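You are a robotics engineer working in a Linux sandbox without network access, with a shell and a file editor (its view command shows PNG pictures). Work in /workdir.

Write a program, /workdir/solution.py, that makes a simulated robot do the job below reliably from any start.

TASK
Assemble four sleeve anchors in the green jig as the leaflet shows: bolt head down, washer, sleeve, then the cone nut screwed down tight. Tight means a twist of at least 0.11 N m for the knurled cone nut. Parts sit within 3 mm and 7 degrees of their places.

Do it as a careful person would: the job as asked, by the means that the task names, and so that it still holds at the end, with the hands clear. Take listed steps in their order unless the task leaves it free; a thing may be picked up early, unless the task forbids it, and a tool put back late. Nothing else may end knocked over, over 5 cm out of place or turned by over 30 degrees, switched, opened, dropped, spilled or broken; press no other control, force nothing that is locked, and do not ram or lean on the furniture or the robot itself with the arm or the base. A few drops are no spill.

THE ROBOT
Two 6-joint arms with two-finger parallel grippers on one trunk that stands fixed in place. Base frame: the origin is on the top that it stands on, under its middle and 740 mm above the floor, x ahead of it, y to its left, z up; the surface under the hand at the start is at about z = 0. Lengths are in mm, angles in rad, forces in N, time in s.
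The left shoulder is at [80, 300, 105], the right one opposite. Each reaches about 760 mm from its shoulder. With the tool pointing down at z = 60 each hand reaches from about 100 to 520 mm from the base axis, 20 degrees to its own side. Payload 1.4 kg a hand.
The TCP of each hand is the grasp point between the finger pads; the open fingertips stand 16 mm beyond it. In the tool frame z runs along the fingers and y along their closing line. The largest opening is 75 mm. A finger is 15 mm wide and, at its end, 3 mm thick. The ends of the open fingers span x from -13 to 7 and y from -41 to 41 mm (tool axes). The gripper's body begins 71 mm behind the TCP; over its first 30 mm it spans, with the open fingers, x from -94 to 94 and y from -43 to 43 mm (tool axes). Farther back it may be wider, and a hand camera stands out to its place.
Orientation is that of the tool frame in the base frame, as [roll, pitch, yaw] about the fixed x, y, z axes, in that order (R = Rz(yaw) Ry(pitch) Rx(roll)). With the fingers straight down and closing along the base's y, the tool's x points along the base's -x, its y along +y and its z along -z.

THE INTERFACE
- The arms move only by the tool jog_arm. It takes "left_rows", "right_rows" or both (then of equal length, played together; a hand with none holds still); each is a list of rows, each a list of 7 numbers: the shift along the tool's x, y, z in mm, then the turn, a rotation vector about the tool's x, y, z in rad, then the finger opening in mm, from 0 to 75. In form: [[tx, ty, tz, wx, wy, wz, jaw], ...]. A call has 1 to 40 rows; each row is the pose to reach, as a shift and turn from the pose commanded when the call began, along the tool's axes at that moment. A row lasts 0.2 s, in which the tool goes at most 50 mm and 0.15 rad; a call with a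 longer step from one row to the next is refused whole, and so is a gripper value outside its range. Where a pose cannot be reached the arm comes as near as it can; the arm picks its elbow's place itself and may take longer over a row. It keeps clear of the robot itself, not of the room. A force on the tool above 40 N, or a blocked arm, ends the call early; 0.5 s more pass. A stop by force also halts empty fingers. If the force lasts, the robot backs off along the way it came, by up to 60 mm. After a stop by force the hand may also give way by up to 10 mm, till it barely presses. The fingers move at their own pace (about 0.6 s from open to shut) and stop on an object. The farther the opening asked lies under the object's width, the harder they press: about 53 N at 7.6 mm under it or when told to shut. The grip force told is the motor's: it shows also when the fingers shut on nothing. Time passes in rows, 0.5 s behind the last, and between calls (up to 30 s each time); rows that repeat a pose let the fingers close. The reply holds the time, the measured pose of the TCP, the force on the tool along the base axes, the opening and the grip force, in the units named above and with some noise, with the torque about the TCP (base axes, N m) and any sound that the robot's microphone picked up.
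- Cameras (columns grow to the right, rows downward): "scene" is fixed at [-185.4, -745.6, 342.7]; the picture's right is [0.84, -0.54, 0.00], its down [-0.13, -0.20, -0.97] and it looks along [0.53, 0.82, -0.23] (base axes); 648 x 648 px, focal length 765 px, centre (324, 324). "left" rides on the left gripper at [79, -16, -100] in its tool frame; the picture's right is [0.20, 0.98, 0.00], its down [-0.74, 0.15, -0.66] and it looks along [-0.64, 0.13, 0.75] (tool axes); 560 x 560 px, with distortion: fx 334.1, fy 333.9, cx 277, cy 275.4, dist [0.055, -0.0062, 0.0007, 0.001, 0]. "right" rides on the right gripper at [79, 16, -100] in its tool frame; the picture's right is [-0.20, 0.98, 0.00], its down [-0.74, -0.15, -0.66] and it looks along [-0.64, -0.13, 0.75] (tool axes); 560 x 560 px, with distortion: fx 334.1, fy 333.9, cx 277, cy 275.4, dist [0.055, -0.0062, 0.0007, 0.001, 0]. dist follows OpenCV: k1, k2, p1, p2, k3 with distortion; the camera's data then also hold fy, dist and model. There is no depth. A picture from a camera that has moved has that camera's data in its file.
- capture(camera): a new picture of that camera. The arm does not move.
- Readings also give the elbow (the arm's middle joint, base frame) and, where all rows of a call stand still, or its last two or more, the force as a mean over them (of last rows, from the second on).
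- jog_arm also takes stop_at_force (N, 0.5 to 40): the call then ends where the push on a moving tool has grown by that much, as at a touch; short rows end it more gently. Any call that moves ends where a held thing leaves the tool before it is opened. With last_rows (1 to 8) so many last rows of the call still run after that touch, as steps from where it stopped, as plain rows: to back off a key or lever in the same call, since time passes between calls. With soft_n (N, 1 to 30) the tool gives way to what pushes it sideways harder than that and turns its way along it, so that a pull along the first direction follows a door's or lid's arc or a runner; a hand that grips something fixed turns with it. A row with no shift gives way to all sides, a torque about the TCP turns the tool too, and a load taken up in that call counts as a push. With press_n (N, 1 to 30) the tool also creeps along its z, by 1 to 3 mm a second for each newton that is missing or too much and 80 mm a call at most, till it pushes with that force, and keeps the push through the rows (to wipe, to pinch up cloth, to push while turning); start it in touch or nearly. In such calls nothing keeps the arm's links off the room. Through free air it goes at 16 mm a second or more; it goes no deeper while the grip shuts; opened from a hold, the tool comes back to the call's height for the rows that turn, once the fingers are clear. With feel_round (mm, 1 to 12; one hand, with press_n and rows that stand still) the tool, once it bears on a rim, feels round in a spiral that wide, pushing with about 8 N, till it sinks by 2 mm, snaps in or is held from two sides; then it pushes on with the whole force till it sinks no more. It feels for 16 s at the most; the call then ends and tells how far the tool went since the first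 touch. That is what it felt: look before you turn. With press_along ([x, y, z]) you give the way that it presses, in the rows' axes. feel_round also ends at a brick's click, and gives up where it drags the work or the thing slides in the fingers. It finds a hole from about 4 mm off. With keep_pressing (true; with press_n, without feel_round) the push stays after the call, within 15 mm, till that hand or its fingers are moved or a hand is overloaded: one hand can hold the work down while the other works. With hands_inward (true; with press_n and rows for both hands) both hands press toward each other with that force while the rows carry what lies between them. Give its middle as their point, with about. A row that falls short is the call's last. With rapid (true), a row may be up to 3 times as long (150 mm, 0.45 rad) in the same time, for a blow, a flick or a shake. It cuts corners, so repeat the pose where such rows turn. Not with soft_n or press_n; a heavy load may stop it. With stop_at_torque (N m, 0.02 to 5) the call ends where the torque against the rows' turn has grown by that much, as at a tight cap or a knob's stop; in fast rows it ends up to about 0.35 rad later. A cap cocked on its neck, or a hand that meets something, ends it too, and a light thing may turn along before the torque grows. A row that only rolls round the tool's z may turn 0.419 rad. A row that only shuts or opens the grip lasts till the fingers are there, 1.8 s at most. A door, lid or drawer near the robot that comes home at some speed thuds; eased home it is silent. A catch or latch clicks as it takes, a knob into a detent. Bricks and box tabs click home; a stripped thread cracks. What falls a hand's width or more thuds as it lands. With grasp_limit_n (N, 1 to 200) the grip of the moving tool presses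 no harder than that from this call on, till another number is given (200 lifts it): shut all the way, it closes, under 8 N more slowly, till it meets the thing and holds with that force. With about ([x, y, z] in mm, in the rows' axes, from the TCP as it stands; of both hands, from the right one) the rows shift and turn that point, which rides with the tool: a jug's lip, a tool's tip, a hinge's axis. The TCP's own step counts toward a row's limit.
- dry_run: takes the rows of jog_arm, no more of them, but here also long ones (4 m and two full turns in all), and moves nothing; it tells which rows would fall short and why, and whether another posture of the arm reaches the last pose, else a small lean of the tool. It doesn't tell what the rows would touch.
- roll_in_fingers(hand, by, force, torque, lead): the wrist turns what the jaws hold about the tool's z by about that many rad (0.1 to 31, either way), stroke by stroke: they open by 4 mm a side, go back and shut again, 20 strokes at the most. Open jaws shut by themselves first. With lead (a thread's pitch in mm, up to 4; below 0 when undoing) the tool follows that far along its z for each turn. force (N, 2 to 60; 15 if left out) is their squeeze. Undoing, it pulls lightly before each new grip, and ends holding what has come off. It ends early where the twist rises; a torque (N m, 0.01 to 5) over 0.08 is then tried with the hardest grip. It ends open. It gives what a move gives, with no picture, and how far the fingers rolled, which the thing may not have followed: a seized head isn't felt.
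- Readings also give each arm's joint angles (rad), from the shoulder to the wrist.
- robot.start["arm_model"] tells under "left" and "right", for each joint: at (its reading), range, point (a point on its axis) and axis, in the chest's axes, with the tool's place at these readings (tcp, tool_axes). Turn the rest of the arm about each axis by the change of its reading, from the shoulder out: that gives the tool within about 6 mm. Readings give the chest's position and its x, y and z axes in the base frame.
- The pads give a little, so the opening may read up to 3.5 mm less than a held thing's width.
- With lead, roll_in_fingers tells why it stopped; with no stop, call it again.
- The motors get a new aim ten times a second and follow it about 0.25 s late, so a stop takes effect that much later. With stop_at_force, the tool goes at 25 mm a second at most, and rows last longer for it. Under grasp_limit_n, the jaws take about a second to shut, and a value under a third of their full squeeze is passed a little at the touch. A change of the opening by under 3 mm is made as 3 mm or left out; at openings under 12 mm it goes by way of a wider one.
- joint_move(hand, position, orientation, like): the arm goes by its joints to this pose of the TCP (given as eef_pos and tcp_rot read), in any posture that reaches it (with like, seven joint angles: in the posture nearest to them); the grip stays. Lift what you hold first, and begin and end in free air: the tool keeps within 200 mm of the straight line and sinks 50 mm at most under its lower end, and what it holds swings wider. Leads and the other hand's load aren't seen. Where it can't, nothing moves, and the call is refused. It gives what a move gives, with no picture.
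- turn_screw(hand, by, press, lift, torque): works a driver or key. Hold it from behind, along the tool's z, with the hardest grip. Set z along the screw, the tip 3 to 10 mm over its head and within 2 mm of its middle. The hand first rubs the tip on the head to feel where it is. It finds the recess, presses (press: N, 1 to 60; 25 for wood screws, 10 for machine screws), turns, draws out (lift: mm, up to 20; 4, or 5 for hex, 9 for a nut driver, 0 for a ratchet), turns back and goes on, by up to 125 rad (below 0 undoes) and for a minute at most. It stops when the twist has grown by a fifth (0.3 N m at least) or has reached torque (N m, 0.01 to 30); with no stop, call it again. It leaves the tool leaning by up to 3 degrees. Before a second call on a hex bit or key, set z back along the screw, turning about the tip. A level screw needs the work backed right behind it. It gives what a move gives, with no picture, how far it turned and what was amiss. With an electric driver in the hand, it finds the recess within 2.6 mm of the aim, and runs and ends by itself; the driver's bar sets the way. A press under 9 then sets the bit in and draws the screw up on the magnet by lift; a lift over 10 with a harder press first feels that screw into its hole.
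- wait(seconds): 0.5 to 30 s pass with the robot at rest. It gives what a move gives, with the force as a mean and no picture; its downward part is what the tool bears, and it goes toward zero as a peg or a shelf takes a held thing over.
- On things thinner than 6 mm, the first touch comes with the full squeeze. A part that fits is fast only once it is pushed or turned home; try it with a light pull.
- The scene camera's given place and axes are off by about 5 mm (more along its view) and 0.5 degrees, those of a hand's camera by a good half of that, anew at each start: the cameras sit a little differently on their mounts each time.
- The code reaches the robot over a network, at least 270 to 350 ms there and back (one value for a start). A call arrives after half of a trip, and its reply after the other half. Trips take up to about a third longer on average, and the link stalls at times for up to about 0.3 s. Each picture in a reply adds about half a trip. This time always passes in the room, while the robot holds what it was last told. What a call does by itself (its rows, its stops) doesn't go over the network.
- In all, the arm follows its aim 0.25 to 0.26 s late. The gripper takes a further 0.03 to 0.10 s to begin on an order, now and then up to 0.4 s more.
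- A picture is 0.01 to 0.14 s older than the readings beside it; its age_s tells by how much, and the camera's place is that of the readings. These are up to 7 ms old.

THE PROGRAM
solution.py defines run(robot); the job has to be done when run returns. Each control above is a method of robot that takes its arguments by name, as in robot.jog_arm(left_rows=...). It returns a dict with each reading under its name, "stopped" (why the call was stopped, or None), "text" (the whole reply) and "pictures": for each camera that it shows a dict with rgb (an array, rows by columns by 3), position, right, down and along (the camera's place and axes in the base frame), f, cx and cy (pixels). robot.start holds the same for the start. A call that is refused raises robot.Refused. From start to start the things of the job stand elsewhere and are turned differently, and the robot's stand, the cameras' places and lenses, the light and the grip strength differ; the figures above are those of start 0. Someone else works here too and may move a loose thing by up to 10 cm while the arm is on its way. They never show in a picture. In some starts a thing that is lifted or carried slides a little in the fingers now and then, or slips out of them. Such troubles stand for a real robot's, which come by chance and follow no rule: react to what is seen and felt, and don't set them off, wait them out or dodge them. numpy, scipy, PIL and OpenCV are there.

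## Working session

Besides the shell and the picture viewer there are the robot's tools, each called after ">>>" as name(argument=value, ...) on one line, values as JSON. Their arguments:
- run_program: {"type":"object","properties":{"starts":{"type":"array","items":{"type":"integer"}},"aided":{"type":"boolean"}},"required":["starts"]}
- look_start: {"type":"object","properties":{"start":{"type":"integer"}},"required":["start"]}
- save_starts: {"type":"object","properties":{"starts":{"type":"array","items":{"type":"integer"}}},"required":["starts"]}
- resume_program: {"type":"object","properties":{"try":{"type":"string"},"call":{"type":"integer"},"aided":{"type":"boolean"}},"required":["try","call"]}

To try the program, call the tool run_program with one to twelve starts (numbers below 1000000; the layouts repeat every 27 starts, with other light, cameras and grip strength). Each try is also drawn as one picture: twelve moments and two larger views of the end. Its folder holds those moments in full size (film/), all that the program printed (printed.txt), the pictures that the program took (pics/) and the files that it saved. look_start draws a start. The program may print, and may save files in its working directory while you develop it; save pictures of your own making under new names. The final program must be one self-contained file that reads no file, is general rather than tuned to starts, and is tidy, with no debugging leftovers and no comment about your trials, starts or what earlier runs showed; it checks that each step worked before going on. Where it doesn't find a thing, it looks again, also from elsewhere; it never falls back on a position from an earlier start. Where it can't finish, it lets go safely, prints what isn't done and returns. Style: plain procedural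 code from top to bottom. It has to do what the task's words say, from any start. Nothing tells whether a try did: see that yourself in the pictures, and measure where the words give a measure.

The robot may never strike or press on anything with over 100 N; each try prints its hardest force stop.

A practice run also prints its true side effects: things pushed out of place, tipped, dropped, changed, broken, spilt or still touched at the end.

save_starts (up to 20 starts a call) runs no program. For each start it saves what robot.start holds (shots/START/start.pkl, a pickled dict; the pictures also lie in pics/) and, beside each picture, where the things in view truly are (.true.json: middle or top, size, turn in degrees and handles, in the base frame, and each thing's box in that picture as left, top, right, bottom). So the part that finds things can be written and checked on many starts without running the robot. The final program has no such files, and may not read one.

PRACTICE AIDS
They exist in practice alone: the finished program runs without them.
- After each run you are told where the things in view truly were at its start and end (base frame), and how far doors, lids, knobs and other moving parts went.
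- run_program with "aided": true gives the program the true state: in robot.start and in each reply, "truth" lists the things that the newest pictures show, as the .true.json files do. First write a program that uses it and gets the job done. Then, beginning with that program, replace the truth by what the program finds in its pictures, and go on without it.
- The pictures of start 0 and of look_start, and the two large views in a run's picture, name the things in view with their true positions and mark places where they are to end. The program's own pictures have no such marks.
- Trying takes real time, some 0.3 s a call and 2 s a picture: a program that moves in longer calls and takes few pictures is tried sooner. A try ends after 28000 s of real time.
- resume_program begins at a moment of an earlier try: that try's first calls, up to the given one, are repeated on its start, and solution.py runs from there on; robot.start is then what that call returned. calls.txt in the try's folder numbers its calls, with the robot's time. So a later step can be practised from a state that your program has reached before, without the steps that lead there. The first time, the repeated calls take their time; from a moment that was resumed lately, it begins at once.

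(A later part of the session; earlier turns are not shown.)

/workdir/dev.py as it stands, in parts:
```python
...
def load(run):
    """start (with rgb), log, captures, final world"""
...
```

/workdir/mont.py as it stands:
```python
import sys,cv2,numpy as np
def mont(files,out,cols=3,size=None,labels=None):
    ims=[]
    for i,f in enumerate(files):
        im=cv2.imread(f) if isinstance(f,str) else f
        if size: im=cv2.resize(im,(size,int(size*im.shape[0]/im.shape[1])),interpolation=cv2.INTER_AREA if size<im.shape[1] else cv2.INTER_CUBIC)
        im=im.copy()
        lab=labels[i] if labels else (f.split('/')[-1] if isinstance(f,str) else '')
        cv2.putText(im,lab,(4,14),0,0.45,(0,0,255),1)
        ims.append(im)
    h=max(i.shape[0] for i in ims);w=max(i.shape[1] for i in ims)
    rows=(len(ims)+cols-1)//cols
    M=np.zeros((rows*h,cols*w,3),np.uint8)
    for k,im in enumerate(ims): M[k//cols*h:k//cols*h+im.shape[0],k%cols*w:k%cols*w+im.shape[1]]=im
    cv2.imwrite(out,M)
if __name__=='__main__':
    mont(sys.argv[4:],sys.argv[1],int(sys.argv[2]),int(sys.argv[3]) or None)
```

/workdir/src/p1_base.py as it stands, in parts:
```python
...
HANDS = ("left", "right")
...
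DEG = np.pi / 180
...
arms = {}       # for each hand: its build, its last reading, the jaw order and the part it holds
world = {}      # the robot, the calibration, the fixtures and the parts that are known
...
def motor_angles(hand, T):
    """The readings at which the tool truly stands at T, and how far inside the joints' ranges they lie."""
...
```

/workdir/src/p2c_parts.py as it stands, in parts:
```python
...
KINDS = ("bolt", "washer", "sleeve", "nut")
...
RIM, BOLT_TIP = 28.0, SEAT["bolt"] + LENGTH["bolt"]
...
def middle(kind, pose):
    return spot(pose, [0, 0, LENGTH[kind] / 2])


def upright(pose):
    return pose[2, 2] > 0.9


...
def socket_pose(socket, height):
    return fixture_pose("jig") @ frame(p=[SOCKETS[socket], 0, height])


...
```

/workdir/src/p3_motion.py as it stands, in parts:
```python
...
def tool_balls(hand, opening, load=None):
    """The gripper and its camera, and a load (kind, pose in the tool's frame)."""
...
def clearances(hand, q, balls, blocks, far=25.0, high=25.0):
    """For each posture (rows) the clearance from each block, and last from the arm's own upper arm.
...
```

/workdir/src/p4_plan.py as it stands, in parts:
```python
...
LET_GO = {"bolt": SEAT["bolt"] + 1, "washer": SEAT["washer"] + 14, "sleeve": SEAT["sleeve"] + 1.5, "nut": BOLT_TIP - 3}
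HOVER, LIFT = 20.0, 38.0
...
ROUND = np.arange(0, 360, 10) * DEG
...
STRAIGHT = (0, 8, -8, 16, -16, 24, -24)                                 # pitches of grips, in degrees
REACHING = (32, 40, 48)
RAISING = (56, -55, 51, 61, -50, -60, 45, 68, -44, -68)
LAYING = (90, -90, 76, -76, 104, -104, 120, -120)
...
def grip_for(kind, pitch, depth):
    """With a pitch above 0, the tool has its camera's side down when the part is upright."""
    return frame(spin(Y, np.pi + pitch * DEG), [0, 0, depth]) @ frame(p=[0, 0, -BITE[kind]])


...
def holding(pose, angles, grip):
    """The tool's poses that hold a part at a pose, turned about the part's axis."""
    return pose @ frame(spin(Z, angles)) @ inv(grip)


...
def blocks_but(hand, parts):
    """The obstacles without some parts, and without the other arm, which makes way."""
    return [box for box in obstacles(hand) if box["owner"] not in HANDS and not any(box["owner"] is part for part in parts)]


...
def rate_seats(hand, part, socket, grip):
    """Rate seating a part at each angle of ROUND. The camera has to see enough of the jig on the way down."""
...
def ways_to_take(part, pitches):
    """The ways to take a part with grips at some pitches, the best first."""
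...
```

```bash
                    if good > 0.55 and shown > 0.8 and not doubted and tint_share(views, kind, pose) > (0.5 if kind == "sleeve" else 0.2):
                        add_part(kind, pose)
'''
s=s.replace(old,new)
s+='''

def find_bare_table(views):
    """Which places of TABLE have only wood around them in some picture."""
    bare = np.zeros(len(TABLE), bool)
    for view in views:
        colours, shows = seen_at(view, view["pose"], np.pad(TABLE, ((0, 0), (0, 1))))
        plain = shows & (support(np.pad(TABLE, ((0, 0), (0, 1)))) == 0)
        if plain.sum() > 150:
            unlike = colours - np.median(colours[plain], 0)
            bare |= plain & (np.abs(unlike + [0.15, 0, 0]) < [0.5, 0.12, 0.17]).all(1)
    return np.array([bare[np.linalg.norm(TABLE - place, axis=1) < 32].all() for place in TABLE])
'''
open('src/p2c_parts.py','w').write(s)
E
cat > src/p5_handle.py <<'E'


# ---------------------------------------------------------------- handling

GRIP_FORCE, HARDEST = 25.0, 200.0
LEAD = 1.75 / (2 * np.pi)       # mm for each rad that the nut turns
TWISTS = (0.2, 0.2, 0.17, 0.14)  # N m to tighten with; less is asked only if the fingers slip before they reach it


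def set_jaw(hand, jaw, force=GRIP_FORCE):
    return play(hand, [aimed(hand)], jaw, free=False, grasp_limit_n=force)


def miss_at(hand, T, point):
    """How far a point that rides with the tool is from where the pose T would have it."""
    return spot(true_pose(hand), point) - spot(T, point)


def settle(hand, T, point, within, rise=10.0):
    """Come down to the pose T, anew if need be, till a point that rides with the tool is within so many mm."""
    for attempt in range(5):
        here = true_pose(hand, aimed(hand))
        over = raised(T, max(min(here[2, 3] - T[2, 3], 25), rise))
        path = np.vstack([straight(hand, here, over, 4)[0], straight(hand, over, T, 8)[0]])
        play(hand, paced(hand, path, 7.0))
        miss = miss_at(hand, T, point)
        say("settle", attempt, miss)
        if np.hypot(*miss[:2]) < within * (1 + 0.25 * attempt) and abs(miss[2]) < 1.6 + 0.2 * attempt:
            return
    if np.linalg.norm(miss) > 4:
        raise Trouble("the hand does not come to its place")


def rise_clear(hand, height, jaw=None):
    """Lift the tool straight up till its TCP is at a height, or as near to that as the arm can."""
    here = true_pose(hand, aimed(hand))
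    rises = np.arange(max(height - here[2, 3], 0), 0, -8.0)
    rises = rises[motor_angles(hand, raised(here, rises))[1] > 0.01] if len(rises) else rises
    if len(rises):
        glide(hand, raised(here, rises[0]), 12.0, jaw)


def come_near(hand, T, jaw=None):
    """On the way to a low pose, stop where the hand is still above all things, and look. Gives the view, or None."""
    make_way(hand)
    balls = tool_balls(hand, jaw or arms[hand]["opening"], load_of(hand))
    way, lowest = unit(Z - T[:3, 2]), (apply(T, balls[:, :3])[:, 2] - balls[:, 3]).min()
    poses = shifted(T, np.outer([1, 0.8, 0.6, 0.4], way) * (TALLEST - lowest) / way[2])
    clear = feasible(hand, poses, balls, obstacles(hand), 0.01)[1]
    if lowest > TALLEST - 15 or clear.max() < 3:
        return None
    travel(hand, poses[np.argmax(clear >= 3)], jaw)
    return look(hand)


def check_part(view, part, shift, least):
    """Fit a resting part to a picture and note its pose. It is forgotten if it isn't where it should show."""
    kind = part["kind"]
    pose, good, shown = fit_either_way([view], kind, part["pose"], shift, part)
    say("check", kind, view["fixtures"], view["missed"], gap(part["pose"], pose)[:3], round(good, 2), round(shown, 2))
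    if shown > 0.5 and good < least:
        forget(part)
        raise Trouble("the %s is not where it was" % kind)
    if good > 0.5:
        flipped, part["pose"] = pose[:3, 2] @ part["pose"][:3, 2] < 0, pose
        if flipped:
            raise Trouble("the nut points the other way")


def check_grip(hand, view, shift, pitch):
    """See how the held part lies in the fingers. Gives how far its lower end is from where it was thought."""
    part = arms[hand]["held"]
    grip, good = fit_grip(view, part, shift, pitch)
    if good < 0.62:
        grip, good = max((grip, good), fit_grip(view, part, 4.0, 10 * DEG), key=lambda fit: fit[1])
    change = gap(part["grip"], grip)
    say("grip", change[:3], change[3:] / DEG, round(good, 2), "open", arms[hand]["opening"])
    if good < 0.45:
        raise Trouble("the %s does not show well in the fingers" % part["kind"])
    part["grip"] = grip
    return np.linalg.norm(change[:3])


def take(plan):
    """Look at a part from above, pick it up and see how it lies in the fingers."""
    hand, part, jaw = plan["hand"], plan["part"], plan["jaw"]
    kind, arm, part["pose"] = part["kind"], arms[hand], plan["pose"]
    say("TAKE", hand, kind, middle(kind, part["pose"]).round(), "pitch", round(np.arctan2(-plan["grip"][0, 2], -plan["grip"][2, 2]) / DEG), "rating", round(plan["rating"], 2), "relay" if plan["rests"] else "")

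    def tool_pose():
        if abs(part["pose"][2, 2]) < 0.7:
            return part["pose"] @ inv(plan["grip"])
        return shifted(plan["pose"], middle(kind, part["pose"]) - middle(kind, plan["pose"])) @ inv(plan["grip"])

    view = come_near(hand, raised(tool_pose(), LIFT), jaw + 14)
    if view is not None:
        check_part(view, part, 3.0, 0.4)
    travel(hand, raised(tool_pose(), LIFT), jaw + 14)
    check_part(look(hand), part, 2.0, 0.5)
    T, arm["jaw"] = tool_pose(), jaw
    settle(hand, T, [0, 0, 8], 1.3)
    if spot(plan["grip"], BITE[kind] * Z)[2] > 15:
        glide(hand, raised(T, -3.0), 3.0, free=False)
    grip = inv(true_pose(hand)) @ part["pose"]
    set_jaw(hand, 0)
    say("shut", arm["opening"], miss_at(hand, T, [0, 0, 8]), arm["force"])
    if not -4 < arm["opening"] - 2 * RADIUS[kind] < 1.5:
        raise Trouble("the fingers missed the %s" % kind)
    part.update(pose=None, grip=shifted(grip, -Y * spot(grip, BITE[kind] * Z)[1]))
    arm["held"] = part
    glide(hand, raised(T, LIFT), 8.0, free=False)
    check_grip(hand, look(hand), 1.0, 3 * DEG)


def put_down(hand, rests):
    """Set the held part on the table at the best of some resting places, and see that it stays there."""
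    part = arms[hand]["held"]
    kind = part["kind"]
    goals, ratings = rate_puts(hand, part, part["grip"], rests)
    if ratings.max() < -3:
        raise Trouble("there is no place for the %s" % kind)
    goal = goals[ratings.argmax()]
    say("PUT", hand, kind, middle(kind, goal).round(), "standing" if rests["standing"] else "lying", round(ratings.max(), 2))

    def tool_pose():
        return goal @ inv(standing_grip(kind, part["grip"]) if rests["standing"] else part["grip"])

    make_way(hand)
    travel(hand, raised(tool_pose(), LIFT))
    check_grip(hand, look(hand), 0.7, 2 * DEG)
    T, point = tool_pose(), part["grip"][:3, 3]
    glide(hand, raised(T, -2.5), 5.0, free=False)
    miss = miss_at(hand, T, point)
    say("put", miss, arms[hand]["force"])
    if miss[2] > 5:
        raise Trouble("the %s does not reach the table" % kind)
    if miss[2] > -1.5:
        glide(hand, raised(T, miss[2] - 0.5), 3.0, free=False)
    part.update(pose=shifted(goal, miss_at(hand, T, point) * [1, 1, 0]), laid=not rests["standing"])
    arms[hand]["held"] = None
    set_jaw(hand, jaw_for(kind))
    glide(hand, raised(T, LIFT), 8.0)
    check_part(look(hand), part, 2.0, 0.5)


def check_jig(view):
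    if view is not None and "jig" not in view["fixtures"]:
        raise Trouble("the jig does not show where it was")


def bolt_offset(view, socket):
    """How far the tip of the bolt in a socket stands aside from the socket's axis."""
    bolt = stack_of(socket).get("bolt")
    if bolt is None:
        return np.zeros(3)
    pose, good, shown = fit_part([view], "bolt", bolt["pose"], 0.3, bolt, 0.9 * DEG)
    offset = (spot(pose, LENGTH["bolt"] * Z) - socket_pose(socket, 0)[:3, 3]) * [1, 1, 0]
    say("bolt under", offset, round(good, 2), round(shown, 2))
    return offset * (good > 0.55 and np.linalg.norm(offset) > 0.6)


def turn_about(hand, axis, grip, angles, heights, pace=0.13, **options):
    """Turn the tool about an upright axis, from one angle and height of the gripped part to another."""
    angles, heights = np.linspace(*angles, 40), np.linspace(*heights, 40)
    path = motor_angles(hand, holding(raised(axis, heights), angles, grip))[0]
    return play(hand, paced(hand, np.vstack([aimed(hand), path]), 10.0, pace), free=False, **options)


def seat(hand, socket):
    """Put the held part into a socket or over the bolt in it, and see that it sits."""
    arm, part = arms[hand], arms[hand]["held"]
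    kind, entry = part["kind"], ENTRY[part["kind"]]
    ratings = rate_seats(hand, part, socket, part["grip"]) + world["random"].normal(size=36) * 0.08 * world["troubles"]
    ratings -= 0.1 * effort(hand, motor_angles(hand, holding(socket_pose(socket, entry), ROUND, part["grip"]))[0])
    every = 6 if kind == "bolt" else 1
    if ratings[::every].max() < -1:
        raise Trouble("the socket is out of reach")
    angle, offset = ROUND[::every][ratings[::every].argmax()], np.zeros(3)
    say("SEAT", hand, kind, socket, round(ratings[::every].max(), 2))

    def tool_at(height):
        return holding(shifted(socket_pose(socket, height), offset), angle, part["grip"])

    view = come_near(hand, tool_at(entry + HOVER))
    if view is not None and "jig" in view["missed"]:
        check_jig(view)
    travel(hand, tool_at(entry + HOVER))
    inside = max(entry - 6, LET_GO[kind])
    for _ in range(3):
        view = look(hand)
        check_jig(view)
        check_grip(hand, view, 0.6, 1.5 * DEG)
        offset = bolt_offset(view, socket)
        settle(hand, tool_at(entry + 4), part["grip"][:3, 3], 0.8)
        glide(hand, tool_at(inside), 3.5, free=False)
        check_grip(hand, look(hand), 1.0, 1.5 * DEG)
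        end = local_points(socket_pose(socket, 0), spot(true_pose(hand), part["grip"][:3, 3]))
        say("inside", end - [0, 0, inside], arm["force"])
        if end[2] < entry - (0.6 if kind == "nut" else 3) and np.hypot(*end[:2]) < 3.5:
            break
        glide(hand, tool_at(entry + HOVER), 8.0, free=False)
    else:
        raise Trouble("the %s does not go in" % kind)
    if kind == "nut":
        turn = FIRST_TURN * ROUND[1]
        turn_about(hand, shifted(socket_pose(socket, 0), offset), part["grip"], (angle, angle - turn), (inside, inside), 0.08)
        height = end[2] - turn * LEAD
    else:
        offset, height = np.zeros(3), SEAT[kind]
        glide(hand, tool_at(LET_GO[kind]), 9.0, free=False)
        say("down", miss_at(hand, tool_at(LET_GO[kind]), part["grip"][:3, 3]), arm["force"])
        if miss_at(hand, tool_at(LET_GO[kind]), part["grip"][:3, 3])[2] > 5:
            raise Trouble("the %s sticks on its way down" % kind)
    part.update(pose=socket_pose(socket, height), socket=socket)
    arm["held"] = None
    set_jaw(hand, jaw_for(kind, 9))
    rise_clear(hand, TALLEST + 32)
    if not sits([look(hand)], part):
        raise Trouble("the %s does not show in its place" % kind)


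def sits(views, part):
    """Whether pictures show a part in its place in the jig. A nut may be anywhere on the thread; its height is noted."""
    kind, axis = part["kind"], socket_pose(part["socket"], 0)
    pose, good, shown = fit_part(views, kind, part["pose"], 0.8, part, 1.5 * DEG, 1.5)
    place = local_points(axis, middle(kind, pose)) - [0, 0, SEAT[kind] + LENGTH[kind] / 2]
    lean = np.arccos(min(pose[2, 2], 1))
    say("sits", kind, place, round(lean / DEG, 1), round(good, 2), round(shown, 2))
    if good < 0.5 or np.hypot(*place[:2]) > 2.5 or lean > 5 * DEG or not -2 < place[2] < (12 if kind == "nut" else 2):
        return False
    part["pose"] = socket_pose(part["socket"], SEAT[kind] + place[2] * (kind == "nut"))
    return True


def screw_down(socket):
    """Run a nut down, stroke by stroke, and tighten it till two strokes in a row stop at the twist asked for."""
    nut, grip, jaw = stack_of(socket)["nut"], grip_for("nut", 0, 7.0), jaw_for("nut")
    hand, first, last = plan_strokes(socket)
    say("SCREW", hand, socket, round(first - last, 2))

    def tool_at(rise):
        return holding(raised(nut["pose"], rise), first, grip)

    make_way(hand)
    travel(hand, tool_at(18), jaw + 6)
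    arms[hand]["jaw"], stops, slips, stalls = jaw, 0, 0, 0
    while slips < len(TWISTS) and stalls < 4:
        before, view = nut["pose"][2, 3], look(hand)
        if not sits([view], nut):
            raise Trouble("the nut does not show on its bolt")
        height, axis, miss = nut["pose"][2, 3], socket_pose(socket, 0), miss_at(hand, tool_at(0), 7 * Z)
        if np.hypot(*miss[:2]) > 1.8 or abs(miss[2]) > 2.5:
            settle(hand, tool_at(0), 7 * Z, 1.3, 5.0)
        left = max(height - SEAT["nut"], 0)
        down, hard = left < 0.45, left < 0.45 or stalls > 1
        set_jaw(hand, 0, HARDEST if hard else GRIP_FORCE)
        if not -4 < arms[hand]["opening"] - 2 * RADIUS["nut"] < 1.5:
            raise Trouble("the fingers missed the nut")
        twist = TWISTS[slips] + np.clip(-arms[hand]["torque"][2], 0, 0.05) if hard else 0.11
        sink = min(left, (first - last) * LEAD)
        reply = turn_about(hand, axis, grip, (first, last), (height - 0.7, height - 0.7 - sink), 0.06 if down else 0.13, stop_at_torque=twist)
        held = inv(axis) @ true_pose(hand) @ grip
        now = first - (first - np.arctan2(held[1, 0], held[0, 0]) + 0.5) % (2 * np.pi) + 0.5
        bound = "torque grew" in (reply["stopped"] or "")
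        say("stroke", round(height, 2), "turned", round(first - now, 2), "hard" if hard else "", "BOUND" if bound else "", miss, held[:3, 3], arms[hand]["force"], arms[hand]["torque"])
        set_jaw(hand, jaw)
        nut["pose"] = socket_pose(socket, max(height - (first - now) * LEAD, SEAT["nut"]))
        down = nut["pose"][2, 3] < SEAT["nut"] + 0.8
        stops = stops + 1 if hard and bound and down and (stops == 0 or first - now < 1.2) else int(hard and bound and down)
        slips += hard and not bound and left < 0.45 and first - last > left / LEAD + 1.5
        stalls += not down and (bound or height > before + 0.7)
        if stops == 2:
            nut["twist"] = TWISTS[slips]
            rise_clear(hand, TALLEST + 32)
            return
        turn_about(hand, axis, grip, (now, first), (height - sink, nut["pose"][2, 3]))
    raise Trouble("the nut does not come tight")
E
cat > src/p6_task.py <<'E'


# ---------------------------------------------------------------- finding things

FIRST_LOOKS = np.array([[240, 380], [240, 130], [240, -170]])
SWEEP = grid([130, 250, 360], np.arange(-560, 561, 140))


def find_fixtures(names, targets):
    """Look at one target after another till the named fixtures have shown, and at each from three sides."""
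    views, names = [], set(names)
    for target in targets:
        world["hints"] = []
        views += look_at(target, 330, 0.0)
        for hint in world["hints"][:2]:
            views += look_at(hint, 330, 0.5)
        while shown := sorted(names & {name for view in views for name in view["fixtures"]}):
            names.remove(shown[0])
            for heading in (-0.9, 0.9, 0.0):
                views += look_at(fixture_pose(shown[0])[:2, 3], 310, heading)
        if not names:
            break
    return views


def search_parts(views, near):
    """Find the parts that are not known in some pictures, and then in new ones, in ever wider rounds about a place."""
    def find_in(views):
        for kind in KINDS:
            home = "rack" if kind in ("bolt", "washer") else "board"
            place = fixture_pose(home)[:2, 3] if count_of(kind) < 3 else near
            find_parts(sorted(views, key=lambda view: np.linalg.norm(footprint(view) - place))[:5], kind)
        return len(world["parts"]) + world["written off"] >= 16

    around = [near + 110 * np.array([np.cos(angle), np.sin(angle)]) for angle in np.arange(5) * 0.8 * np.pi]
    for target in around + sorted(SWEEP, key=lambda target: np.linalg.norm(target - near)):
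        if find_in(views):
            return
        views = look_at(target, 280, world["random"].uniform(-1, 1))
    find_in(views)
    world["written off"] = 16 - len(world["parts"])


def footprint(view):
    """The place on the table in the middle of what a picture shows of it."""
    camera = view["pose"]
    ray = camera[:3, :3] @ [0, -0.45, 1]
    return camera[:2, 3] - ray[:2] * camera[2, 3] / min(ray[2], -0.3)


def survey():
    """Find the fixtures, the leaflet, the bare table and all parts. Till then the hands keep high."""
    for hand in HANDS:
        arms[hand]["mounted"] = calibrate_mount(make_view(hand, world["robot"].start["pictures"][hand]))
    views = find_fixtures(FIXTURES, np.vstack([FIRST_LOOKS, sorted(SWEEP, key=lambda target: abs(target[0] - 250))]))
    if "jig" not in world["found"]:
        raise Trouble("the jig was not found")
    for hand in HANDS[::-1]:
        for heading in (0.6, -0.6, 0.0):
            own = [view["fixtures"] for view in views if view["hand"] == hand and view["fixtures"]]
            if len(own) < 4 or not any("jig" in names for names in own):
                views += look_at(fixture_pose("jig")[:2, 3], 310, heading, [hand])
    for view in views:
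        locate(view, learn=False)
    find_leaflet(views)
    world["bare"] = find_bare_table(views)
    search_parts(views, fixture_pose("board")[:2, 3])
    say("survey", len(views), world["state"][48:], [(part["kind"], *middle(part["kind"], part["pose"]).round().tolist()) for part in world["parts"]])
    world["ceiling"] = 0.0


def take_stock(near):
    """Look over a place where something went wrong, and bring what is known up to date."""
    world["ceiling"] = TALLEST
    loosen(1.5)
    views = look_at(near, 290, -0.5) + look_at(near, 290, 0.5)
    for name in FIXTURES:
        if any(name in view["missed"] for view in views) and not any(name in view["fixtures"] for view in views):
            place = fixture_pose(name)[:2, 3]
            views += find_fixtures([name], place + np.array([[0, 0], [0, 110], [0, -110], [-90, 0], [90, 0]]))
    for view in views:
        locate(view, learn=False)
    for part in sorted(world["parts"], key=lambda part: -KINDS.index(part["kind"])):
        if part["pose"] is None or part["socket"] is not None and len(stack_of(part["socket"])) > KINDS.index(part["kind"]) + 1:
            continue
        close = [view for view in views if np.linalg.norm(footprint(view) - part["pose"][:2, 3]) < 150]
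        pose, good, shown = fit_either_way(close, part["kind"], part["pose"], 2.0, part)
        say("stock", part["kind"], part["socket"], middle(part["kind"], pose).round(), round(good, 2), round(shown, 2))
        if shown > 0.8 and (good < 0.45 if part["socket"] is None else not sits(close, part)):
            forget(part)
        elif good > 0.55 and part["socket"] is None:
            part["pose"] = pose
    search_parts(views, near)
    world["ceiling"] = 0.0


# ---------------------------------------------------------------- the job

def get_clear():
    """Bring the hands up after a trouble. Gives the place on the table where the working hand was."""
    hand = min(HANDS, key=lambda hand: true_pose(hand)[2, 3] + 500 * arms[hand]["parked"])
    arm, near = arms[hand], true_pose(hand)[:2, 3]
    for other in arms.values():
        if other["held"] is not None and other["opening"] < 2 * RADIUS[other["held"]["kind"]] - 6:
            forget(other["held"])
            other["held"] = None
    if arm["held"] is None and arm["jaw"] < arm["opening"] + 2:
        set_jaw(hand, max(arm["opening"] + 10, 28))
    rise_clear(hand, TALLEST + 32 + (0 if arm["held"] is None else BITE[arm["held"]["kind"]]))
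    return near


def set_aside(hand, socket):
    """Put the held part on the table: standing if the grip allows, else lying."""
    part = arms[hand]["held"]
    choices = [rests_for(part, socket, standing) for standing in (True, False)[:1 + (part["kind"] != "washer")]]
    put_down(hand, max(choices, key=lambda rests: rate_puts(hand, part, part["grip"], rests)[1].max() + rests["standing"]))


def advance(kind, socket, may_seat):
    """Make one move toward having a kind of part in a socket."""
    holder = next((hand for hand in HANDS if arms[hand]["held"] is not None), None)
    if holder is not None:
        part = arms[holder]["held"]
        if may_seat and part["kind"] == kind and rate_seats(holder, part, socket, part["grip"]).max() > 0.2:
            return seat(holder, socket)
        return set_aside(holder, socket)
    if kind in stack_of(socket):
        return screw_down(socket)
    loose = [part for part in world["parts"] if part["kind"] == kind and part["socket"] is None]
    loose.sort(key=lambda part: (not upright(part["pose"]), np.linalg.norm(part["pose"][:3, 3] - socket_pose(socket, 0)[:3, 3])))
    plan = next(filter(None, (plan_move(part, socket) for part in loose)), None)
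    if plan is None:
        raise Trouble("no %s can be taken" % kind)
    take(plan)
    return seat(plan["hand"], socket) if plan["rests"] is None else put_down(plan["hand"], plan["rests"])


def next_job(given_up):
    """The first step of the leaflet that is not done: a kind of part and a socket. None if there is none."""
    for kind in KINDS:
        for socket in range(4):
            part = stack_of(socket).get(kind)
            if socket not in given_up and (part is None or kind == "nut" and "twist" not in part):
                return kind, socket
    return None


def assemble(refused):
    """Work through the leaflet. A step that goes wrong is tried again after a new look, up to a point."""
    given_up, moves, troubles, lost_at, checks = set(), {}, {}, None, 0
    while (job := next_job(given_up)) is not None or checks < 3:
        try:
            if lost_at is not None:
                lost_at = None
                take_stock(get_clear())
            elif job is None:
                take_stock(fixture_pose("jig")[:2, 3])
                checks += 1 if next_job(given_up) else 3
            else:
                moves[job], world["troubles"] = moves.get(job, 0) + 1, troubles.get(job, 0)
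                advance(*job, world["troubles"] % 3 < 2)
        except (Trouble, refused) as trouble:
            print("trouble:", trouble)
            say("TROUBLE", trouble)
            lost_at, troubles[job] = True, troubles.get(job, 0) + 1
        if troubles.get(job, 0) > 7 or moves.get(job, 0) > 16:
            if job is None:
                return
            given_up.add(job[1])


def run(robot):
    set_up(robot)
    try:
        survey()
        assemble(robot.Refused)
    except (Trouble, robot.Refused) as trouble:
        print("trouble:", trouble)
    for hand in HANDS:
        for _ in range(3):
            try:
                if arms[hand]["held"] is not None:
                    set_aside(hand, 0)
                park(hand)
            except (Trouble, robot.Refused) as trouble:
                print("trouble:", trouble)
    for socket in range(4):
        stack = stack_of(socket)
        missing = [kind for kind in KINDS if kind not in stack]
        if missing:
            print("anchor %d is not done: it has no %s" % (socket + 1, ", ".join(missing)))
        elif "twist" not in stack["nut"]:
            print("anchor %d is not done: its nut is not tight" % (socket + 1))
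        else:
            print("anchor %d is done, tightened to %.2f N m" % (socket + 1, stack["nut"]["twist"]))
E
sed -i 's/mistaken=\[\], troubles=0,/mistaken=[], troubles=0, **{"written off": 0},/' src/p1_base.py
sed -i 's/world\["written off"\]/world["gone"]/g' src/p6_task.py; sed -i 's/\*\*{"written off": 0},/gone=0,/' src/p1_base.py
cat > mk.sh <<'E'
cd /workdir; cat src/p1_base.py src/p2_vision.py src/p2b_locate.py src/p2c_parts.py src/p3_motion.py src/p4_plan.py src/p5_handle.py src/p6_task.py "$@" src/zdev.py > solution.py; python -m py_compile solution.py
E
bash mk.sh; cat fake.py | head -50
cat > t18.py <<'E'
exec(open('/workdir/dev.py').read())
def pitch(g): return round(np.degrees(np.arctan2(-g[0,2],-g[2,2])))
for run in sys.argv[1:]:
    V,T=cached('009_start'+run);world.update(troubles=0,mistaken=[],gone=0);find_leaflet(V[:12]);world['ceiling']=0
    world['bare']=find_bare_table(V[:12])
    for kind in KINDS:
        fx='rack' if kind in('bolt','washer') else 'board'
        find_parts(sorted([v for v in V if fx in v['fixtures']],key=lambda v:np.linalg.norm(v['pose'][:2,3]-fixture_pose(fx)[:2,3]))[:5],kind)
    world.pop('slopes');pickle.dump((world,arms),open(f'v/world_{run}.pkl','wb'))
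    print(run,len(world['parts']),world['bare'].mean())
E
cat > t19.py <<'E'
exec(open('/workdir/dev.py').read())
def pitch(g): return round(np.degrees(np.arctan2(-g[0,2],-g[2,2])))
for run in sys.argv[1:]:
    w,a=pickle.load(open(f'v/world_{run}.pkl','rb'));world.clear();world.update(w);arms.update(a)
    for kind in KINDS:
        out=[];t=time.time()
        for s in range(4):
            o=''
            for k in range(5):
                loose=[p for p in world['parts'] if p['kind']==kind and p['socket'] is None]
                loose.sort(key=lambda part: (not upright(part["pose"]), np.linalg.norm(part["pose"][:3, 3] - socket_pose(s, 0)[:3, 3])))
                pl=next(filter(None,(plan_move(p,s) for p in loose)),None)
                if pl is None: o+='STUCK' if loose else 'missing';break
                p=pl['part'];o+='%s%s%d(%.1f)'%('' if upright(p['pose']) else 'L',pl['hand'][0],pitch(pl['grip']),pl['rating'])
                if pl['rests'] is None: p.update(socket=s,pose=socket_pose(s,SEAT[kind]));break
                p['pose']=None;g,r=rate_puts(pl['hand'],p,pl['grip'],pl['rests']);p['pose']=g[r.argmax()];p['laid']=not pl['rests']['standing']
                o+='[%d,%d]>'%tuple(middle(kind,p['pose'])[:2])
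            if kind=='nut':
                try: h,f,l=plan_strokes(s);o+='S%s%.1f'%(h[0],f-l)
                except Trouble: o+='NOSCREW'
            out.append(o)
        print(run,kind,' '.join(out),'%.0fs'%(time.time()-t),flush=True)
E
export OMP_NUM_THREADS=1; (python t18.py 0 1 4 5 6 7 & python t18.py 8 9 10 11 15 22; wait); (python t19.py 0 1 4 > /tmp/a & python t19.py 5 6 7 >/tmp/b; wait); cat /tmp/a /tmp/b
```

```text
# kinematic stand-in for dry tests of motion code: returns commanded poses and a fixed picture
import pickle,numpy as np,sys,time
from scipy.spatial.transform import Rotation
import solution as S
class Fake:
    Refused=ValueError
    def __init__(s,n): s.start=pickle.load(open(f'/workdir/shots/{n}/start.pkl','rb'));s.r=dict(s.start);s.T={h:S.frame(Rotation.from_euler('xyz',s.r[h+'_tcp_rot']).as_matrix(),s.r[h+'_eef_pos']) for h in S.HANDS}
    def jog_arm(s,**k):
        s.r=dict(s.r,stopped=None)
        for h in S.HANDS:
            if h+'_rows' in k:
                R=np.array(k[h+'_rows']);T=s.T[h]@S.frame(S.rot(R[:,3:6]),R[:,:3]);g=S.gap(np.vstack([s.T[h][None],T[:-1]]),T)
                assert np.linalg.norm(g[:,:3],axis=1).max()<50 and np.linalg.norm(g[:,3:],axis=1).max()<.15,g
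                s.T[h]=T[-1];s.r[h+'_eef_pos']=T[-1][:3,3];s.r[h+'_tcp_rot']=Rotation.from_matrix(T[-1][:3,:3]).as_euler('xyz');s.r['t']+=.2*len(R)+.8;s.r[h+'_opening']=R[-1,6]
        return s.r
    def capture(s,camera): p=dict(s.start['pictures'][camera]);p['rgb']=p['rgb']*0+128;return dict(pictures={camera:p})
import os;os.chdir('/tmp');S.run(Fake(int(sys.argv[1])))
0 16 0.14492753623188406
1 16 0.2515527950310559
4 16 0.33178053830227744
5 16 0.2815734989648033
6 16 0.3219461697722567
7 16 0.2531055900621118
8 15 0.44254658385093165
9 16 0.2525879917184265
10 13 0.4166666666666667
11 16 0.35662525879917184
15 16 0.3059006211180124
22 16 0.2996894409937888
0 bolt l0(2.0) l0(2.0) l0(2.0) l0(2.0) 1s
0 washer l0(1.7) l0(1.7) l0(1.7) l0(1.7) 1s
0 sleeve r16(1.8) r16(1.8) r16(1.8) r24(1.7) 1s
0 nut r16(1.3)Sl4.4 r16(1.2)Sl4.4 Lr76(-0.1)[250,-20]>r16(1.3)Sl4.3 Lr-55(1.8)[240,-10]>l8(1.8)Sl4.2 4s
1 bolt l0(2.0) l0(2.0) l0(2.0) l0(2.0) 1s
1 washer l0(1.7) l0(1.7) l0(1.7) l0(1.7) 1s
1 sleeve l-8(1.8) r24(1.7) r-24(1.5) r0(2.0)[290,50]>l8(1.9) 2s
1 nut l0(1.5)Sl4.3 r16(1.2)Sl4.3 Ll-55(1.8)[280,50]>l0(2.0)Sl4.4 Lr90(1.9)[290,50]>Lr-55(1.8)[320,130]>l0(1.9)Sl4.3 4s
4 bolt l0(2.0) l0(2.0) l0(2.0) l0(2.0) 1s
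4 washer l0(1.7) l0(1.7) l0(1.7) l0(1.7) 1s
4 sleeve l8(1.9) l24(1.7) Lr-55(1.6)[360,-50]>l16(1.8) Lr-55(1.8)[350,-30]>l8(1.9) 2s
4 nut l0(1.5)Sl4.3 l0(1.6)Sl4.3 l24(0.8)Sl4.3 l-24(0.4)Sl4.3 1s
5 bolt l0(2.0) l0(2.0) l0(2.0) l0(2.0) 1s
5 washer l0(1.7) l0(1.7) l0(1.7) l0(1.7) 1s
5 sleeve r-8(1.8) r16(1.8) r-24(1.7) r0(2.0)[280,-50]>l8(1.9) 2s
5 nut r48(0.2)[160,-70]>l0(1.9)Sr4.3 r8(1.3)Sl4.2 r16(1.2)Sl4.2 Lr56(1.7)[310,-30]>l0(1.9)Sl4.3 4s
6 bolt l0(2.0) l0(2.0) l0(2.0) l0(1.9) 1s
6 washer l0(1.6) l0(1.7) l0(1.7) l0(1.6) 1s
6 sleeve l24(1.7) l24(1.7) r24(1.7) Lr56(1.6)[180,30]>l16(1.8) 2s
6 nut l0(1.4)Sl4.3 l24(0.8)Sl4.3 Ll120(1.5)[190,40]>Lr-55(1.8)[120,70]>l8(1.8)Sl4.2 Lr-55(1.7)[390,-120]>r16(1.7)Sl4.2 3s
7 bolt l0(2.0) l0(2.0) l0(2.0) l0(2.0) 1s
7 washer l0(1.7) l0(1.7) l0(1.7) l0(1.7) 1s
7 sleeve l16(1.8) l16(1.8) r0(2.0)[270,40]>l8(1.8) Lr56(1.7)[310,70]>l-16(1.8) 3s
7 nut l0(1.5)Sl4.4 l0(1.5)Sl4.4 r0(1.6)[280,70]>l8(1.8)Sl4.3 Ll104(1.7)[340,40]>Lr-55(1.8)[280,50]>l0(1.8)Sl4.3 4s
```

```bash
cd /workdir; cat > t20.py <<'E'
exec(open('/workdir/dev.py').read())
def ld(run):
    w,a=pickle.load(open(f'v/world_{run}.pkl','rb'));world.clear();world.update(w);arms.update(a)
ld(11)
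print([socket_pose(s,0)[:2,3] for s in range(4)],arms['left']['foot'],world['leaflet'][:2,3])
for kind in KINDS:
  part=[p for p in world['parts'] if p['kind']==kind][0]
  for hand in HANDS:
    print(kind,hand,[(p,round(float(rate_seats(hand,part,0,grip_for(kind,p,10.)).max()),1)) for p in (0,8,16,24,32,40,-8,-16,-24,-32)])
for run in (0,5):
    ld(run)
    print([(p['kind'],middle(p['kind'],p['pose']).round(),p['pose'][:3,2].round(1)) for p in world['parts'] if p['kind'] in('nut',)],world['state'][48:],world['leaflet'][:2,3])
    world['parts']=[p for p in world['parts'] if p['kind']=='nut']
    for p in world['parts']:
        print([(w['hand'],round(w['ratings'].max(),2)) for w in ways_to_take(p,STRAIGHT+REACHING if upright(p['pose']) else RAISING)[:3]],[(w['hand'],round(w['ratings'].max(),2)) for w in ways_to_take(p,LAYING)[:2] if not upright(p['pose'])])
import json
for n in range(27):
    T=json.load(open(glob.glob(f'shots/{n}/pics/*scene.true.json')[0]))
    T=T if isinstance(T,list) else T.get('things',T)
    j=[t for t in T if 'jig' in t['name']]
    if j:
        c=np.array(j[0]['centre'][:2]);a=j[0]['yaw']*DEG;d=np.array([np.cos(a),np.sin(a)])
        print(n,[int(np.linalg.norm(c+d*x-[60,300])) for x in (-75,75)],end='; ')
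E
python t20.py
```

```text
[array([167.71, 260.91]), array([183.3, 213.4]), array([198.89, 165.9 ]), array([214.48, 118.39])] [ 59.9 300.  105.1] [400.94 254.52]
bolt left [(0, 1.8), (8, 2.0), (16, 1.9), (24, 0.6), (32, -9.0), (40, -9.0), (-8, 1.7), (-16, -9.0), (-24, -9.0), (-32, -9.0)]
bolt right [(0, -9.0), (8, -9.0), (16, -9.0), (24, -9.0), (32, -9.0), (40, 1.4), (-8, -9.0), (-16, -9.0), (-24, -9.0), (-32, -9.0)]
washer left [(0, 1.7), (8, 1.8), (16, 0.9), (24, -9.0), (32, -9.0), (40, -9.0), (-8, -9.0), (-16, -9.0), (-24, -9.0), (-32, -9.0)]
washer right [(0, -9.0), (8, -9.0), (16, -9.0), (24, -9.0), (32, -9.0), (40, -9.0), (-8, -9.0), (-16, -9.0), (-24, -9.0), (-32, -9.0)]
sleeve left [(0, -9.0), (8, -9.0), (16, -9.0), (24, -9.0), (32, -9.0), (40, -9.0), (-8, -9.0), (-16, -9.0), (-24, -9.0), (-32, -9.0)]
sleeve right [(0, -9.0), (8, -9.0), (16, -9.0), (24, -9.0), (32, -9.0), (40, -9.0), (-8, -9.0), (-16, -9.0), (-24, -9.0), (-32, -9.0)]
nut left [(0, -9.0), (8, -9.0), (16, -9.0), (24, -9.0), (32, -9.0), (40, -9.0), (-8, -9.0), (-16, -9.0), (-24, -9.0), (-32, -9.0)]
nut right [(0, -9.0), (8, -9.0), (16, -9.0), (24, -9.0), (32, -9.0), (40, -9.0), (-8, -9.0), (-16, -9.0), (-24, -9.0), (-32, -9.0)]
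[('nut', array([ 336., -282.,   10.]), array([0., 0., 1.])), ('nut', array([ 226., -288.,   22.]), array([ 0., -0.,  1.])), ('nut', array([ 336., -173.,   11.]), array([ 0., -0.,  1.])), ('nut', array([ 336., -309.,    9.]), array([ 1. , -0.1,  0. ]))] [ 195.04   91.84   -0.13  265.76  284.4    -1.65  262.32 -233.07   -1.58] [383.56  62.92]
[] []
[('right', np.float64(1.5)), ('right', np.float64(1.33)), ('right', np.float64(1.31))] []
[('right', np.float64(1.43)), ('right', np.float64(1.32)), ('right', np.float64(1.21))] []
[] [('right', np.float64(-0.1))]
[('nut', array([ 224., -237.,   22.]), array([ 0., -0.,  1.])), ('nut', array([ 271., -253.,   22.]), array([ 0., -0.,  1.])), ('nut', array([ 287., -360.,    9.]), array([-0.1, -1. ,  0. ])), ('nut', array([ 187., -206.,   10.]), array([ 0., -0.,  1.]))] [ 260.37   60.83    0.67  233.15  299.86   -1.27  256.62 -228.92   -1.57] [414.29  38.77]
[('right', np.float64(1.48)), ('right', np.float64(1.31)), ('right', np.float64(1.29))] []
[('right', np.float64(1.49)), ('right', np.float64(1.33)), ('right', np.float64(1.29))] []
[('right', np.float64(1.72)), ('right', np.float64(1.7)), ('right', np.float64(1.69))] [('right', np.float64(1.95)), ('right', np.float64(1.89))]
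[('right', np.float64(0.25)), ('right', np.float64(0.24)), ('right', np.float64(-0.1))] []
0 [296, 203]; 1 [214, 269]; 2 [266, 283]; 3 [347, 314]; 4 [238, 270]; 5 [321, 327]; 6 [194, 307]; 7 [176, 290]; 8 [175, 230]; 9 [316, 262]; 10 [280, 179]; 11 [238, 114]; 12 [347, 277]; 13 [354, 206]; 14 [293, 194]; 15 [421, 293]; 16 [236, 188]; 17 [150, 299]; 18 [200, 271]; 19 [277, 138]; 20 [291, 327]; 21 [243, 336]; 22 [259, 267]; 23 [232, 308]; 24 [295, 168]; 25 [193, 294]; 26 [250, 307]; 
```

```bash
cd /workdir; cat > t20.py <<'E'
exec(open('/workdir/dev.py').read())
def ld(run):
    w,a=pickle.load(open(f'v/world_{run}.pkl','rb'));world.clear();world.update(w);arms.update(a)
ld(11);world['parts']=[]
for kind in ('sleeve','nut'):
 for hand,ps in (('left',(0,8,16,24,-8)),('right',(32,40,48))):
  for p in ps:
    g=grip_for(kind,p,7.);B=blocks_but(hand,[])
    out=[]
    for a in ROUND[::2]:
        o=[]
        for h in (LET_GO[kind],BOLT_TIP+HOVER):
            T=holding(socket_pose(0,h),a,g);q,room=motor_angles(hand,T[None]);c=clearances(hand,q,tool_balls(hand,30),B)[0]
            lim=arms[hand]['range'];j=np.minimum(q[0]-lim[:,0],lim[:,1]-q[0]).argmin()
            o.append((room[0],j,c.min(),c.argmin() if c.argmin()<len(B) else -1))
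        if min(x[0] for x in o)>-0.1: out.append('%d:'%round(a/DEG)+'/'.join('%.2f j%d c%.0f b%d'%x for x in o))
    print(kind,hand,p,' | '.join(out))
E
python t20.py | cut -c1-420
```

```text
sleeve left 0 0:0.24 j3 c16 b3/-0.09 j3 c25 b0 | 20:0.25 j3 c-7 b-1/-0.08 j3 c21 b-1 | 40:0.26 j3 c-20 b-1/-0.07 j3 c11 b-1 | 60:0.26 j3 c-9 b-1/-0.07 j3 c18 b-1 | 80:0.26 j3 c15 b3/-0.08 j3 c25 b0 | 100:0.24 j3 c25 b0/-0.09 j3 c25 b0
sleeve left 8 0:0.26 j3 c8 b3/-0.05 j3 c25 b0 | 20:0.30 j3 c-10 b-1/-0.02 j3 c23 b-1 | 40:0.31 j3 c-28 b-1/-0.00 j3 c10 b-1 | 60:0.32 j3 c-15 b-1/-0.00 j3 c19 b-1 | 80:0.30 j3 c3 b3/-0.01 j3 c25 b0 | 100:0.27 j3 c16 b3/-0.04 j3 c25 b0 | 120:0.23 j3 c12 b3/-0.08 j3 c25 b0 | 340:0.22 j3 c12 b3/-0.10 j3 c25 b0
sleeve left 16 0:0.27 j3 c7 b3/-0.03 j3 c25 b0 | 20:0.32 j3 c-15 b3/0.03 j3 c25 b0 | 40:0.35 j3 c-37 b-1/0.06 j3 c9 b-1 | 60:0.36 j3 c-22 b-1/0.06 j3 c18 b-1 | 80:0.33 j3 c-5 b3/0.04 j3 c25 b0 | 100:0.28 j3 c8 b3/-0.01 j3 c25 b0 | 120:0.22 j3 c8 b3/-0.08 j3 c25 b0
sleeve left 24 0:0.25 j3 c1 b3/-0.04 j3 c25 b0 | 20:0.33 j3 c-27 b3/0.06 j3 c25 b0 | 40:0.38 j3 c-46 b-1/0.12 j3 c6 b-1 | 60:0.39 j3 c-31 b3/0.13 j3 c16 b-1 | 80:0.35 j3 c-3 b3/0.08 j3 c25 b0 | 100:0.27 j3 c0 b3/-0.01 j3 c25 b0
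sleeve left -8 
sleeve right 32 
sleeve right 40 140:0.26 j3 c15 b3/-0.02 j2 c25 b0 | 160:0.27 j3 c16 b3/-0.01 j3 c25 b0
sleeve right 48 120:0.35 j3 c5 b3/0.08 j3 c17 b2 | 140:0.49 j3 c18 b3/0.21 j3 c25 b0 | 160:0.50 j3 c20 b3/0.22 j3 c25 b0 | 180:0.38 j3 c25 b3/0.11 j3 c25 b0
nut left 0 0:0.11 j3 c25 b0/0.03 j3 c25 b0 | 20:0.13 j3 c4 b-1/0.04 j3 c12 b-1 | 40:0.14 j3 c-7 b-1/0.05 j3 c1 b-1 | 60:0.14 j3 c2 b-1/0.05 j3 c10 b-1 | 80:0.13 j3 c25 b0/0.04 j3 c25 b0 | 100:0.12 j3 c25 b0/0.03 j3 c25 b0 | 120:0.09 j3 c24 b3/0.01 j3 c25 b0 | 140:0.06 j3 c20 b3/-0.02 j3 c25 b0 | 160:0.03 j3 c14 b3/-0.05 j3 c23 b3 | 180:-0.01 j3 c-2 b3/-0.09 j3 c13 b3 | 280:-0.02 j3 c-3 b3/-0.10 j3 c12 b3 | 300:0.02 j
nut left 8 0:0.14 j3 c24 b3/0.06 j3 c25 b0 | 20:0.18 j3 c4 b-1/0.09 j3 c13 b-1 | 40:0.19 j3 c-12 b-1/0.11 j3 c-2 b-1 | 60:0.19 j3 c-2 b-1/0.11 j3 c8 b-1 | 80:0.18 j3 c25 b0/0.10 j3 c25 b0 | 100:0.15 j3 c25 b0/0.07 j3 c25 b0 | 120:0.11 j3 c21 b3/0.03 j3 c25 b0 | 140:0.06 j3 c20 b3/-0.02 j3 c25 b0 | 160:-0.00 j3 c16 b3/-0.08 j3 c25 b3 | 300:-0.02 j3 c15 b3/-0.10 j3 c23 b3 | 320:0.04 j3 c20 b3/-0.04 j3 c25 b0 | 340:0.10
nut left 16 0:0.15 j3 c19 b3/0.08 j3 c25 b0 | 20:0.21 j3 c3 b-1/0.13 j3 c13 b-1 | 40:0.24 j3 c-18 b-1/0.17 j3 c-6 b-1 | 60:0.25 j3 c-7 b-1/0.17 j3 c4 b-1 | 80:0.22 j3 c19 b3/0.14 j3 c25 b0 | 100:0.17 j3 c19 b3/0.09 j3 c25 b0 | 120:0.10 j3 c17 b3/0.02 j3 c25 b0 | 140:0.02 j3 c20 b3/-0.06 j3 c25 b0 | 320:0.00 j3 c21 b3/-0.08 j3 c25 b0 | 340:0.08 j3 c17 b3/0.00 j3 c25 b0
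nut left 24 0:0.14 j3 c13 b3/0.06 j3 c23 b3 | 20:0.23 j3 c1 b3/0.16 j3 c13 b-1 | 40:0.28 j3 c-25 b-1/0.22 j3 c-11 b-1 | 60:0.29 j3 c-12 b-1/0.22 j3 c0 b-1 | 80:0.25 j3 c6 b3/0.18 j3 c25 b0 | 100:0.17 j3 c14 b3/0.09 j3 c23 b3 | 120:0.07 j3 c14 b3/-0.01 j3 c24 b3 | 340:0.04 j3 c15 b3/-0.05 j3 c24 b3
nut left -8 0:0.08 j3 c25 b-1/-0.01 j3 c25 b0 | 20:0.08 j3 c5 b-1/-0.01 j3 c11 b-1 | 40:0.08 j3 c-3 b-1/-0.01 j3 c4 b-1 | 60:0.08 j3 c6 b-1/-0.01 j3 c12 b-1 | 80:0.08 j3 c25 b0/-0.01 j3 c25 b0 | 100:0.08 j3 c25 b0/-0.01 j3 c25 b0 | 120:0.07 j3 c25 b0/-0.02 j3 c25 b0 | 140:0.06 j3 c21 b3/-0.03 j3 c25 b0 | 160:0.03 j3 c13 b3/-0.05 j3 c21 b3 | 180:0.01 j3 c-6 b3/-0.07 j3 c8 b3 | 200:-0.02 j3 c-13 b3/-0.09 j3 c4 b3 | 280
nut right 32 
nut right 40 120:0.06 j3 c10 b3/-0.01 j3 c18 b2 | 140:0.17 j3 c21 b3/0.10 j3 c25 b0 | 160:0.18 j3 c25 b0/0.10 j3 c25 b0 | 180:0.08 j3 c25 b0/0.01 j3 c25 b0
nut right 48 100:0.00 j3 c-6 b3/-0.06 j2 c-5 b2 | 120:0.26 j3 c7 b3/0.19 j3 c16 b3 | 140:0.40 j3 c22 b3/0.33 j3 c25 b0 | 160:0.41 j3 c25 b0/0.33 j3 c25 b0 | 180:0.29 j3 c25 b0/0.21 j3 c25 b0 | 200:0.04 j3 c25 b0/-0.03 j3 c25 b0
```

```bash
cd /workdir; python mont.py v/m.png 3 560 shots/11/pics/000_scene.png shots/19/pics/000_scene.png shots/17/pics/000_scene.png
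```

```text
(no output)
```

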